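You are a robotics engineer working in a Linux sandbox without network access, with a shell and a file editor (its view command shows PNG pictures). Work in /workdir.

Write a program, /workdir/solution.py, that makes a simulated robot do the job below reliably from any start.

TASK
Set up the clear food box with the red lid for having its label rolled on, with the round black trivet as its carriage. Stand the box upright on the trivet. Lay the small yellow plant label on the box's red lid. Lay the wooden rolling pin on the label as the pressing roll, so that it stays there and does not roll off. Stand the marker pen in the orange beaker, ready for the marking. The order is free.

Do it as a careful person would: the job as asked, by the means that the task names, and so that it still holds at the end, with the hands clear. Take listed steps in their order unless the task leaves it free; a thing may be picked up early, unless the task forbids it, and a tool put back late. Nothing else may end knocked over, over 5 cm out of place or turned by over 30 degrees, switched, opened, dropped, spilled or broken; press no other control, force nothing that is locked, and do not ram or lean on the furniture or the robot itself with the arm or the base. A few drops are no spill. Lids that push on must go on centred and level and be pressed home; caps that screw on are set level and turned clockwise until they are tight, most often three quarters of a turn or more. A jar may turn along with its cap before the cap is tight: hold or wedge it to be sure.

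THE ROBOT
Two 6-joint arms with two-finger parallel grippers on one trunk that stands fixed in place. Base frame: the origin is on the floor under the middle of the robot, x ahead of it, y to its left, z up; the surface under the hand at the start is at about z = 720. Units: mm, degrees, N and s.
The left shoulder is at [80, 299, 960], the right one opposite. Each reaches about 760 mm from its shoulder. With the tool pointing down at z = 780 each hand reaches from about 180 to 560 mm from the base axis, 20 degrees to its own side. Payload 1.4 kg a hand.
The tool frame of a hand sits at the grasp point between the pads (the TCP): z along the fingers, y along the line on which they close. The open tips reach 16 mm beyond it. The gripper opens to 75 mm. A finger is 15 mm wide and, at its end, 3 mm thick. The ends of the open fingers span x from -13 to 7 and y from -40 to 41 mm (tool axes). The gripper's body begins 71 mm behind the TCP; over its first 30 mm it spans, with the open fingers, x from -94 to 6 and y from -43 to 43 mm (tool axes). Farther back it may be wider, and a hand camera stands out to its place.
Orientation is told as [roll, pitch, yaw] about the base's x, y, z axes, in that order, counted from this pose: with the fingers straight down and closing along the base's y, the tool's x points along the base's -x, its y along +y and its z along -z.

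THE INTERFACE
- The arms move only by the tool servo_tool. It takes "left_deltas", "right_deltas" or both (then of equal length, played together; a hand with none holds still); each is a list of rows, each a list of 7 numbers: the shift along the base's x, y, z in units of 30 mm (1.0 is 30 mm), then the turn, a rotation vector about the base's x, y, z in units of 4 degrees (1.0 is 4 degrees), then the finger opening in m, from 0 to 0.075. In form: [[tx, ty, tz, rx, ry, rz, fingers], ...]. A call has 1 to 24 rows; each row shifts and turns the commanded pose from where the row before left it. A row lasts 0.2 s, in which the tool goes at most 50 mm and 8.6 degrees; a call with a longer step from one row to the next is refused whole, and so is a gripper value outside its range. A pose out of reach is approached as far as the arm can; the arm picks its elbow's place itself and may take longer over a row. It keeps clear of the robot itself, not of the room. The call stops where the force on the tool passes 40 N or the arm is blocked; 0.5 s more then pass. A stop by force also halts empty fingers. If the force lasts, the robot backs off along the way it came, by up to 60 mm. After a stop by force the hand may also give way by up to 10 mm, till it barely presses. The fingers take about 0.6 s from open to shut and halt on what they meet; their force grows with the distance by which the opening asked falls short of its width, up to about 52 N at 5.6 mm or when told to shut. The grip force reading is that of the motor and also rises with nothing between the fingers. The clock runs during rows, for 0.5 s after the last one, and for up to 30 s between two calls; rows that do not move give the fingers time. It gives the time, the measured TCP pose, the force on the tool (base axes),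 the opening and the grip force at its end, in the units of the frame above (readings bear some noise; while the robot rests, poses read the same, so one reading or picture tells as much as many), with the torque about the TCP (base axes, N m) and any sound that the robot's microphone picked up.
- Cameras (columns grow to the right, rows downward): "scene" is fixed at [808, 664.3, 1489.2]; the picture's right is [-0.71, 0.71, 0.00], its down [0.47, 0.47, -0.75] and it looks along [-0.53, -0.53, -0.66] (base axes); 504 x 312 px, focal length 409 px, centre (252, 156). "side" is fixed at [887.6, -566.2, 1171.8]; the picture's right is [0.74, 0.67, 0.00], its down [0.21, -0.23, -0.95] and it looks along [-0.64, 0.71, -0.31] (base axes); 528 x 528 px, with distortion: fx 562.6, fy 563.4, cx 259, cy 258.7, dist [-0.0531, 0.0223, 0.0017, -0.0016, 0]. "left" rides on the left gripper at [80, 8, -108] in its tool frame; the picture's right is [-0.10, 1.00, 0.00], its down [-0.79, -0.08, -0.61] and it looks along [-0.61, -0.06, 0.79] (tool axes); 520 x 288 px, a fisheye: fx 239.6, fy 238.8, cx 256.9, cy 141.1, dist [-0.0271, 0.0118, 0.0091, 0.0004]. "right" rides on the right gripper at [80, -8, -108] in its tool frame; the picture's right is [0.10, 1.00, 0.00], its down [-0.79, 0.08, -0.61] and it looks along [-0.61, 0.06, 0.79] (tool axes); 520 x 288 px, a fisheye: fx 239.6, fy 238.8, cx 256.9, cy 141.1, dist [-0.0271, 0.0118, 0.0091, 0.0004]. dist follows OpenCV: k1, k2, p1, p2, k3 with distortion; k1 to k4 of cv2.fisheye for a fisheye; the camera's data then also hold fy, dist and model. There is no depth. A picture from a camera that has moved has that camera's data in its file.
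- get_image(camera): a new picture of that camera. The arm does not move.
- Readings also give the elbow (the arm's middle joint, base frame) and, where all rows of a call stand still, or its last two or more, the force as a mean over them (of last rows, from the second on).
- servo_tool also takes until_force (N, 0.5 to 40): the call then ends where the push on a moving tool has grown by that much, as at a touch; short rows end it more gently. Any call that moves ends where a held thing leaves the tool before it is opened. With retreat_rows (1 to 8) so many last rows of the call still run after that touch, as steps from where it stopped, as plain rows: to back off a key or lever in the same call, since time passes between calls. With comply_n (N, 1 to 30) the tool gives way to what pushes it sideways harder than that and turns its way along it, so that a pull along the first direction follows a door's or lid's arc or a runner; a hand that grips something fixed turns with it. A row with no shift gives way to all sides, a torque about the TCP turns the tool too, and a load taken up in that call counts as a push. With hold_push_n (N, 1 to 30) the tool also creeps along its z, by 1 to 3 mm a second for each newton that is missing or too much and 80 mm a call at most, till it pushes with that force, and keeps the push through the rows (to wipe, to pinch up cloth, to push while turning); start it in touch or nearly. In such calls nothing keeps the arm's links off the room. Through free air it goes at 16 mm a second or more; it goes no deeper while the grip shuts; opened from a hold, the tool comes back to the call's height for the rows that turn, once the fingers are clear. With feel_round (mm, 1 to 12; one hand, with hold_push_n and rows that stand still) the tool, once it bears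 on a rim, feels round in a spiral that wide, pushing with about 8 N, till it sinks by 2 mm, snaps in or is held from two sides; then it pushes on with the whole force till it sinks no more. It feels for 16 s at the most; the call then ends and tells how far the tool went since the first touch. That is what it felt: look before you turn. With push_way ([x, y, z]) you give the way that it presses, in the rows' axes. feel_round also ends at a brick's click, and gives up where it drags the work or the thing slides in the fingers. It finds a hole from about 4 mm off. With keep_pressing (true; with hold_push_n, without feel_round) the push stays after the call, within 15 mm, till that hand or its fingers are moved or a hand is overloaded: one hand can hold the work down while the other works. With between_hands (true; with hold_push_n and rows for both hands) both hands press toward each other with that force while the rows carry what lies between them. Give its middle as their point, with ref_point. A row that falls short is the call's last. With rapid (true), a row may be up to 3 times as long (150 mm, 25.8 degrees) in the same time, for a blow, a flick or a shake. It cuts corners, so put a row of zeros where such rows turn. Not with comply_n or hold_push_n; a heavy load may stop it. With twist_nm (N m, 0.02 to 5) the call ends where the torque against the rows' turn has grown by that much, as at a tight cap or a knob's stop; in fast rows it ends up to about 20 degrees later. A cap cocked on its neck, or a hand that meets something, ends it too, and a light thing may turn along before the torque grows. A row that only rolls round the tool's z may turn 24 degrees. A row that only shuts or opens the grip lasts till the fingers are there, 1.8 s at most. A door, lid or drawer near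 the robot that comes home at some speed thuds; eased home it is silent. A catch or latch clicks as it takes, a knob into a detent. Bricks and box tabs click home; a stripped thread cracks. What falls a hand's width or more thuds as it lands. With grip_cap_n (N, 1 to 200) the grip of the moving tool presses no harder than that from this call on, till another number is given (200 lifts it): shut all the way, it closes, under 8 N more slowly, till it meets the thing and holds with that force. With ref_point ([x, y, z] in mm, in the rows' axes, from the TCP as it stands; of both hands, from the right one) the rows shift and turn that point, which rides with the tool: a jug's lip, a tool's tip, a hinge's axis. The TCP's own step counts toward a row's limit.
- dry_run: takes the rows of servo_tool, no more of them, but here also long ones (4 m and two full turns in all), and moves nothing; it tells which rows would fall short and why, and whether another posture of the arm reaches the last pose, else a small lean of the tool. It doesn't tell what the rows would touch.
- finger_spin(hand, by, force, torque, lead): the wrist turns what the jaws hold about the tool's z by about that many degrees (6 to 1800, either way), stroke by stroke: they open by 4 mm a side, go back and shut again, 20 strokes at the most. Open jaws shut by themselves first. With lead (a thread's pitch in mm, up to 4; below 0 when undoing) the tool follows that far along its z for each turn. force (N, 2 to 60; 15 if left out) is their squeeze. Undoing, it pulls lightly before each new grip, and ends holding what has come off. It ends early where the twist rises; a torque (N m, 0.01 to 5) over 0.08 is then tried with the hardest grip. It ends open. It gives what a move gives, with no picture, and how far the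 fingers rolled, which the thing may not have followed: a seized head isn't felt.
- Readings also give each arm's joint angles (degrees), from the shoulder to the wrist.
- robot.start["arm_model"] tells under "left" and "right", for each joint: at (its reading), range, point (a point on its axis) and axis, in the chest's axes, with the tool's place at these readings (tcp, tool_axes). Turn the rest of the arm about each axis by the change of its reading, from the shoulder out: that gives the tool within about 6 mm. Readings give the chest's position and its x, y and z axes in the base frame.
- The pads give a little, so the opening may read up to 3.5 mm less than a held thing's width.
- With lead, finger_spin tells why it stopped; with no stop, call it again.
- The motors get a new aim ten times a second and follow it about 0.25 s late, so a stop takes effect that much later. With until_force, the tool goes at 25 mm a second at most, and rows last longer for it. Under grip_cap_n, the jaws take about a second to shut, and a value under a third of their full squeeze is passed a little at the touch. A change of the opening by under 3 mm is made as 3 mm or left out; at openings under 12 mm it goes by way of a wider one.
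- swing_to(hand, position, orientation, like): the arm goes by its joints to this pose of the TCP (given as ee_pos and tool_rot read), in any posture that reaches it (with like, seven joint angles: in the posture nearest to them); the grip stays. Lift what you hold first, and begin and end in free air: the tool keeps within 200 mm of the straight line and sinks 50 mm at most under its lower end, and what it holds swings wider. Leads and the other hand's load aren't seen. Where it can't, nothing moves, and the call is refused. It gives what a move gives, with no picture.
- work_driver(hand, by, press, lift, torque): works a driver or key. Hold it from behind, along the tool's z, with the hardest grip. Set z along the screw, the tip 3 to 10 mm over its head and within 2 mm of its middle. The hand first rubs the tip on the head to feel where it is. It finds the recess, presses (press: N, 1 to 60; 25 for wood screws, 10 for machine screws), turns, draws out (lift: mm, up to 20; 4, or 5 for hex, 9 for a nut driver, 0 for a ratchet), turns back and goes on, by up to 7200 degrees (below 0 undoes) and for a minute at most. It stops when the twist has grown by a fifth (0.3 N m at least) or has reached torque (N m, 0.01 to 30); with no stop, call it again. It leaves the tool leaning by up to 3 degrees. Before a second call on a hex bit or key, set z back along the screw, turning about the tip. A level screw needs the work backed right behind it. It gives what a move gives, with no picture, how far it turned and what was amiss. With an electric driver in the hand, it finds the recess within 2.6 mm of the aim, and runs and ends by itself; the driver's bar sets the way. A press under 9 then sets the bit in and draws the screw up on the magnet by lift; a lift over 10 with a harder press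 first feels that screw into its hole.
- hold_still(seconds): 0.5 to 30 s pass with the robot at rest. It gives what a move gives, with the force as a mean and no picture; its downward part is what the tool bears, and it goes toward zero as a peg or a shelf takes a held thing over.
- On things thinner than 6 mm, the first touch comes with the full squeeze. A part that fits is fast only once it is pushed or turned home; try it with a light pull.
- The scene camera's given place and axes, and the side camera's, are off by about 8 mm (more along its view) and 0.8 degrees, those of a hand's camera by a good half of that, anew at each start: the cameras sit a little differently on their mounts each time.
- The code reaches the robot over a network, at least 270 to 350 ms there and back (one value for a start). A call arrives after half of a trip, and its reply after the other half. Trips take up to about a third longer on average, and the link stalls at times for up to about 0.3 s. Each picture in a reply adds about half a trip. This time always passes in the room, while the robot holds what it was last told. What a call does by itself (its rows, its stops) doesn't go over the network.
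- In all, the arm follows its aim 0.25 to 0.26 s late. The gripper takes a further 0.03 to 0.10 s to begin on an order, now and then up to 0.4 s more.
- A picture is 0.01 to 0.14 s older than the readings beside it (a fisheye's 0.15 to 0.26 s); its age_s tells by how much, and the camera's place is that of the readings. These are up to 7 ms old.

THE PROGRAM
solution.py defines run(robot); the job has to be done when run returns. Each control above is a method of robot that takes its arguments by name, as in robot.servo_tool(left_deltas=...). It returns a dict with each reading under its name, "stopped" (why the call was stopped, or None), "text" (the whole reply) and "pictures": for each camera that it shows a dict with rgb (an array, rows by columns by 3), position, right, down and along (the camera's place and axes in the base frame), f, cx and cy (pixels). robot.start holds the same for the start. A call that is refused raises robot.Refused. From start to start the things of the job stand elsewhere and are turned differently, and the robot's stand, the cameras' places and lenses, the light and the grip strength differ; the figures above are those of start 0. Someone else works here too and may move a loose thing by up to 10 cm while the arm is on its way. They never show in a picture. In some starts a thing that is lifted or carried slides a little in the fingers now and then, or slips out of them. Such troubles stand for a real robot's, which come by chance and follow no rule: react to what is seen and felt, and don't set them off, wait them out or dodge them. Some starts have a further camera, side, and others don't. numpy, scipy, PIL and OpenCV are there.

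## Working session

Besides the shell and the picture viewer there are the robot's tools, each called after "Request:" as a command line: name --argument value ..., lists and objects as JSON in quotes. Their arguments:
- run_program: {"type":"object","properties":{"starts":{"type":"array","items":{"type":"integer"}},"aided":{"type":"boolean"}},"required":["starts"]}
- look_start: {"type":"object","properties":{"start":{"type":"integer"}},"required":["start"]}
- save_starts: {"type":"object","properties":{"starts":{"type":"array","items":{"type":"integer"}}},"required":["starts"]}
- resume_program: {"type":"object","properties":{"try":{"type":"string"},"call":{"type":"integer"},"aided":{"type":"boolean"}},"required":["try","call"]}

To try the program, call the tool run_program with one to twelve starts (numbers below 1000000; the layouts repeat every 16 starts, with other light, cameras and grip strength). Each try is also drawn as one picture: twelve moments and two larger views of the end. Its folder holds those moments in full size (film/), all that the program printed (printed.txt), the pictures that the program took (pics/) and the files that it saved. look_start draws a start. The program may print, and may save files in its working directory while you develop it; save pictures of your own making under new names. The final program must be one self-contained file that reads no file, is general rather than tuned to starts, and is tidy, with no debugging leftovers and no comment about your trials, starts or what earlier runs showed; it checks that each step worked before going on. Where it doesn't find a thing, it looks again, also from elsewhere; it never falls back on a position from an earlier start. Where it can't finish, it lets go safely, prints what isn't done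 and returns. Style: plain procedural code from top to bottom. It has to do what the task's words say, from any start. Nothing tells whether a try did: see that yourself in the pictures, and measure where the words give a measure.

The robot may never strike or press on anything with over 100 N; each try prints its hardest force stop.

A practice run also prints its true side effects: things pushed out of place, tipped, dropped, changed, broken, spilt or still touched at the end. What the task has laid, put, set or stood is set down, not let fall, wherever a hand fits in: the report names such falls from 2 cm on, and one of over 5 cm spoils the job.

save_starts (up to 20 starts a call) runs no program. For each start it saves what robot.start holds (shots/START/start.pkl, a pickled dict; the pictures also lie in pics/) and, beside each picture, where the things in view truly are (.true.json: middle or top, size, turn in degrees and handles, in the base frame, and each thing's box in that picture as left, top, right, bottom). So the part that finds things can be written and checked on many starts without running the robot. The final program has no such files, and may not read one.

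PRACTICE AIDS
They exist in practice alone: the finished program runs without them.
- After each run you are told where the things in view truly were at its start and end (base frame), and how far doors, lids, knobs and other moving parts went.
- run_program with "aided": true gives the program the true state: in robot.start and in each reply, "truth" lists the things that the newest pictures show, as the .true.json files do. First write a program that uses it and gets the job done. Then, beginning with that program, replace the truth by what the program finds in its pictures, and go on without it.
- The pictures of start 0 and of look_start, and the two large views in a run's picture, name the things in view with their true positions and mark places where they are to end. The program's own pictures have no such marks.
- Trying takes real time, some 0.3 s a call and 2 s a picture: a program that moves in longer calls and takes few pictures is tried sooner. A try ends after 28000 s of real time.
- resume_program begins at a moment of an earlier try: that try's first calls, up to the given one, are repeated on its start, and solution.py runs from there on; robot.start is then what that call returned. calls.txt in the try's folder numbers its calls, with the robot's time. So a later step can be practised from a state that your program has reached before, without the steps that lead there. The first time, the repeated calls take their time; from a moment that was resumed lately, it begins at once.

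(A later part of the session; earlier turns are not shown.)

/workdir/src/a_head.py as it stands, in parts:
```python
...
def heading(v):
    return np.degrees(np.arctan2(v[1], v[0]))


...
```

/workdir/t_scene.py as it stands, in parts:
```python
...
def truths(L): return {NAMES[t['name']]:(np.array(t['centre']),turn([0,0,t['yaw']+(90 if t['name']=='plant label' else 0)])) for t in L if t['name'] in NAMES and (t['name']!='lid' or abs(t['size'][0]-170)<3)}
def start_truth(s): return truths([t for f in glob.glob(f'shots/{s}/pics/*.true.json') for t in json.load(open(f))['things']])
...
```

```bash
cd /workdir && python3 - <<'E'
import json,glob,pickle
for s in (0,):
    seen={}
    for f in glob.glob(f'shots/{s}/pics/*.true.json'):
        J=json.load(open(f))
        print([k for k in J])
        for t in J['things']:
            seen[(t['name'],tuple(t.get('size',())))]=t
    for t in seen.values(): print({k:v for k,v in t.items() if k!='box'})
d=pickle.load(open('shots/0/start.pkl','rb'))
print(d['arm_model']['left'])
print(d['text'])
E
python3 - <<'E'
import sys; sys.path.insert(0,'/workdir')
import os; os.chdir('/workdir')
from t_scene import *
for s in range(16):
    T=start_truth(s)
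    print(s,' '.join(f"{n}({p[0]:.0f},{p[1]:.0f},{heading(A[:,0]):.0f})" for n,(p,A) in sorted(T.items())))
E
```

```text
['time_s', 'things']
['time_s', 'things']
['time_s', 'things']
['time_s', 'things']
{'name': 'food box', 'centre': [440.0, -119.0, 750.0], 'size': [162.0, 90.0, 61.0], 'yaw': -90.0, 'tilt': 0, 'foot_top_z': [720.0, 781.0]}
{'name': 'trivet', 'centre': [450.0, 61.0, 729.0], 'size': [180.0, 180.0, 18.0], 'yaw': -90.0, 'tilt': 0, 'foot_top_z': [720.0, 738.0]}
{'name': 'plant label', 'centre': [550.0, 221.0, 813.0], 'size': [62.0, 105.0, 2.0], 'yaw': -90.0, 'tilt': 0, 'foot_top_z': [812.0, 814.0]}
{'name': 'lid', 'centre': [440.0, -119.0, 779.0], 'size': [170.0, 98.0, 17.0], 'yaw': -90.0, 'tilt': 0, 'foot_top_z': [771.0, 788.0]}
{'name': 'rolling pin', 'centre': [282.0, 130.0, 748.0], 'size': [420.0, 55.0, 55.0], 'yaw': 93.0, 'tilt': 0, 'foot_top_z': [720.0, 775.0], 'handles': [[289.0, -40.0, 748.0], [275.0, 300.0, 748.0]]}
{'name': 'marker pen', 'centre': [425.0, 305.0, 729.0], 'size': [135.0, 20.0, 18.0], 'yaw': 90.0, 'tilt': 0, 'foot_top_z': [720.0, 738.0]}
{'name': 'orange beaker', 'centre': [422.0, 479.0, 778.0], 'size': [90.0, 88.0, 115.0], 'yaw': -23.0, 'tilt': 0, 'foot_top_z': [720.0, 835.0]}
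{'name': 'measuring jug', 'centre': [650.0, -279.0, 792.0], 'size': [173.0, 120.0, 145.0], 'yaw': -110.0, 'tilt': 0, 'foot_top_z': [720.0, 865.0], 'handles': [[623.0, -354.0, 800.0]]}
{'name': 'hand scoop', 'centre': [665.0, -114.0, 741.0], 'size': [219.0, 75.0, 41.0], 'yaw': -4.0, 'tilt': 0, 'foot_top_z': [720.0, 761.0], 'handles': [[730.0, -117.0, 745.0]]}
{'name': 'tumbler', 'centre': [550.0, 221.0, 766.0], 'size': [80.0, 78.0, 92.0], 'yaw': -90.0, 'tilt': 0, 'foot_top_z': [720.0, 812.0]}
{'name': 'kitchen scale tare button', 'centre': [664.0, 16.0, 739.0], 'handles': [[664.0, 16.0, 741.0]], 'moves': 'slides', 'axis': [0.0, 0.0, -1.0], 'now': -0.0, 'shut_open': [0.0, 2.0]}
{'at': [2.39, 4.54, 0.0, 89.43, 86.28, 89.62, 2.41], 'range': [[-148.0, 173.0], [-88.0, 118.0], [0.0, 0.0], [2.0, 175.0], [-88.0, 88.0], [2.0, 178.0], [-118.0, 118.0]], 'point': [[60.0, 300.0, -40.9], [80.0, 299.1, 0.0], [80.0, 299.1, 0.0], [100.9, 298.3, 263.2], [349.2, 287.9, 306.1], [388.4, 286.3, 231.9], [348.7, 287.7, 196.8]], 'axis': [[0.0, 0.0, -1.0], [0.0418, 0.9991, 0.0], [0.0, 0.0, 0.0], [0.0418, 0.9991, 0.0], [0.0418, 0.9991, 0.0], [0.9991, -0.0418, -0.0044], [0.0047, 0.0065, 1.0]], 'slides': [False, False, False, False, False, False, False], 'tcp': [304.1, 286.8, 66.0], 'tool_axes': [[-1.0, -0.0003, 0.0047], [-0.0003, 1.0, -0.0065], [-0.0047, -0.0065, -1.0]]}
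clock: 0.0
left_ee_pos: [304.2, 286.7, 1026.2]
left_tool_rot: [-0.4, 0.3, 0.0]
left_ft_force: [-1.1, 0.2, 0.1]
left_ft_torque: [-0.01, 0.0, 0.01]
left_finger_gap: 74.9
left_grip_force: 0.1
left_joint angles: [2.4, 4.5, 0.0, 89.4, 86.3, 89.6, 2.4]
left_elbow: [101.0, 297.9, 1223.2]
right_ee_pos: [397.6, -299.9, 884.5]
right_tool_rot: [0.6, -0.1, 0.0]
right_ft_force: [0.0, -0.1, 0.8]
right_ft_torque: [0.01, 0.0, 0.0]
right_finger_gap: 74.9
right_grip_force: 0.1
right_joint angles: [-0.3, 26.8, 0.0, 93.3, 59.8, 89.4, -0.3]
right_elbow: [198.9, -301.1, 1196.2]
chest position: [0.0, -0.1, 960.1]
chest axes: [[1.0, 0.0, 0.0], [0.0, 1.0, 0.0], [0.0, 0.0, 1.0]]
0 beaker(422,479,-23) box(440,-119,-90) label(550,221,0) pen(425,305,90) pin(282,130,93) trivet(450,61,-90)
1 beaker(527,321,-53) box(490,-222,-90) label(600,118,0) pen(361,196,59) pin(387,-118,88) trivet(545,-37,1)
2 beaker(514,380,-119) box(490,-192,-90) label(600,148,0) pen(477,216,-138) pin(350,-2,-90) trivet(500,-12,-90)
3 beaker(466,344,93) box(440,-252,-90) label(550,88,0) pen(356,202,-6) pin(286,-141,-94) trivet(450,-72,-90)
4 beaker(508,392,-123) box(490,-207,-90) label(600,133,0) pen(439,241,105) pin(350,-17,-90) trivet(500,-27,-90)
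5 beaker(575,210,-23) box(490,-260,-90) label(600,80,0) pen(453,126,-123) pin(350,-70,-90) trivet(500,-80,-90)
6 beaker(413,402,139) box(440,-150,-90) label(550,190,0) pen(398,256,51) pin(291,47,-87) trivet(450,30,-90)
7 beaker(635,212,114) box(530,-240,-90) label(640,100,0) pen(476,182,71) pin(378,22,-97) trivet(540,-60,-90)
8 beaker(638,279,176) box(490,-176,-90) label(600,164,0) pen(455,304,-116) pin(350,14,-90) trivet(500,4,-90)
9 beaker(457,422,93) box(440,-147,-90) label(550,193,0) pen(431,263,82) pin(294,59,89) trivet(453,48,1)
10 beaker(628,312,64) box(540,-169,-90) label(650,171,0) pen(495,215,-70) pin(381,-15,-93) trivet(541,28,-89)
11 beaker(438,268,-154) box(473,-290,-90) label(583,50,0) pen(407,88,-111) pin(333,-100,-90) trivet(483,-110,-90)
12 beaker(450,366,-131) box(440,-138,-90) label(550,202,0) pen(423,258,-13) pin(300,52,-90) trivet(450,42,-90)
13 beaker(673,272,53) box(540,-186,-90) label(650,154,0) pen(521,251,-149) pin(381,75,92) trivet(550,-6,-90)
14 beaker(447,361,111) box(440,-148,-90) label(550,192,0) pen(312,235,146) pin(317,-49,-90) trivet(450,32,-90)
15 beaker(676,283,83) box(540,-177,-90) label(650,163,0) pen(519,210,64) pin(385,48,-94) trivet(550,3,-90)
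```

```bash
cd /workdir && python3 - <<'E'
from t_scene import *
np.set_printoptions(precision=1,suppress=True,linewidth=170)
for s in (5,8):
    L=pickle.load(open(f'runs/003_start{s}/log.pkl','rb'));T0=start_truth(s);seen=set()
    for e in L['log']:
        T=truths(e['truth'])
        for n in T:
            if np.linalg.norm(T[n][0]-T0[n][0])>5 and n not in seen:
                seen.add(n);print(s,'moved',n,T[n][0]-T0[n][0],heading(T[n][1][:,0])-heading(T0[n][1][:,0]),e['tag'],e['read']['clock'],e['read']['left_ee_pos'])
        print('   ',e['cam'],e['tag'],e['read']['clock'],list(T)) if not seen else None
zs={}
for s in range(56):
    for n,(p,A) in start_truth(s).items(): zs.setdefault(n,set()).add(p[2])
print(zs)
print({tuple(pickle.load(open(f'shots/{s}/start.pkl','rb'))['chest position']) for s in range(56)})
d=pickle.load(open('shots/0/start.pkl','rb'));print({k:v for k,v in d['pictures']['left'].items() if k!='rgb'})
E
```

```text
    scene  3.5 ['trivet', 'label', 'box', 'pin', 'pen', 'beaker']
    left  3.5 ['trivet', 'label', 'box', 'pin', 'pen', 'beaker']
    right  3.5 ['trivet', 'label', 'box', 'pin', 'pen', 'beaker']
    left pen 8.5 ['trivet', 'label', 'box', 'pin', 'pen', 'beaker']
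    left pen 11.7 ['trivet', 'label', 'box', 'pin', 'pen', 'beaker']
5 moved beaker [98.  7.  0.] -2.0000000000000036 beaker 14.7 [554.0, 208.7, 921.5]
    scene  2.9 ['trivet', 'label', 'box', 'pin', 'pen', 'beaker']
    left  2.9 ['trivet', 'label', 'box', 'pin', 'pen', 'beaker']
    right  2.9 ['trivet', 'label', 'box', 'pin', 'pen', 'beaker']
    left pen 7.2 ['trivet', 'label', 'box', 'pin', 'pen', 'beaker']
    left pen 10.4 ['trivet', 'label', 'box', 'pin', 'pen', 'beaker']
    left beaker 14.2 ['trivet', 'label', 'box', 'pin', 'pen', 'beaker']
    left label 16.9 ['trivet', 'label', 'box', 'pin', 'pen', 'beaker']
    left label 19.4 ['trivet', 'label', 'box', 'pin', 'pen', 'beaker']
    left label 22.0 ['trivet', 'label', 'box', 'pin', 'pen', 'beaker']
    left trivet 25.2 ['trivet', 'label', 'box', 'pin', 'pen', 'beaker']
    left trivet 27.7 ['trivet', 'label', 'box', 'pin', 'pen', 'beaker']
    left trivet 31.3 ['trivet', 'label', 'box', 'pin', 'pen', 'beaker']
    left trivet 34.3 ['trivet', 'label', 'box', 'pin', 'pen', 'beaker']
8 moved trivet [-16.  71.   0.] 6.0 lid 38.1 [484.4, -38.4, 820.6]
{'trivet': {np.float64(729.0)}, 'label': {np.float64(813.0)}, 'box': {np.float64(779.0)}, 'pin': {np.float64(748.0)}, 'pen': {np.float64(729.0)}, 'beaker': {np.float64(778.0)}}
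{(0.3, -0.1, 960.0), (0.1, 0.2, 959.9), (-0.0, -0.0, 959.8), (0.2, -0.1, 959.8), (-0.1, -0.3, 960.2), (0.0, 0.1, 960.0), (0.2, -0.0, 960.0), (-0.1, -0.0, 960.0), (0.1, -0.0, 960.1), (-0.1, 0.0, 960.1), (0.1, -0.3, 960.2), (0.0, 0.1, 960.1), (0.2, 0.0, 960.1), (0.1, -0.0, 959.8), (-0.2, -0.2, 960.0), (-0.1, -0.0, 959.9), (-0.0, 0.1, 959.9), (0.2, 0.0, 959.9), (-0.1, 0.1, 960.0), (-0.1, 0.1, 960.1), (-0.0, 0.2, 960.0), (0.0, -0.1, 960.0), (-0.2, 0.1, 959.9), (-0.1, 0.1, 959.8), (0.0, 0.2, 960.1), (0.1, -0.2, 959.9), (0.0, -0.1, 960.1), (-0.1, 0.2, 960.0), (-0.1, -0.1, 960.0), (-0.1, -0.1, 960.1), (0.1, -0.1, 960.1), (0.0, 0.0, 960.0), (0.2, -0.1, 960.0), (-0.0, -0.1, 959.9), (-0.2, -0.1, 959.9), (0.1, -0.1, 960.2), (0.0, -0.0, 960.1)}
{'position': array([ 225.5,  295.1, 1134.1]), 'right': array([ 0.1,  1. , -0. ]), 'down': array([ 0.8, -0.1,  0.6]), 'along': array([ 0.6, -0.1, -0.8]), 'f': 239.6, 'cx': 256.9, 'cy': 141.1, 'fy': 238.8, 'dist': array([-0.,  0.,  0.,  0.]), 'model': 'fisheye', 'age_s': 0.211}
```

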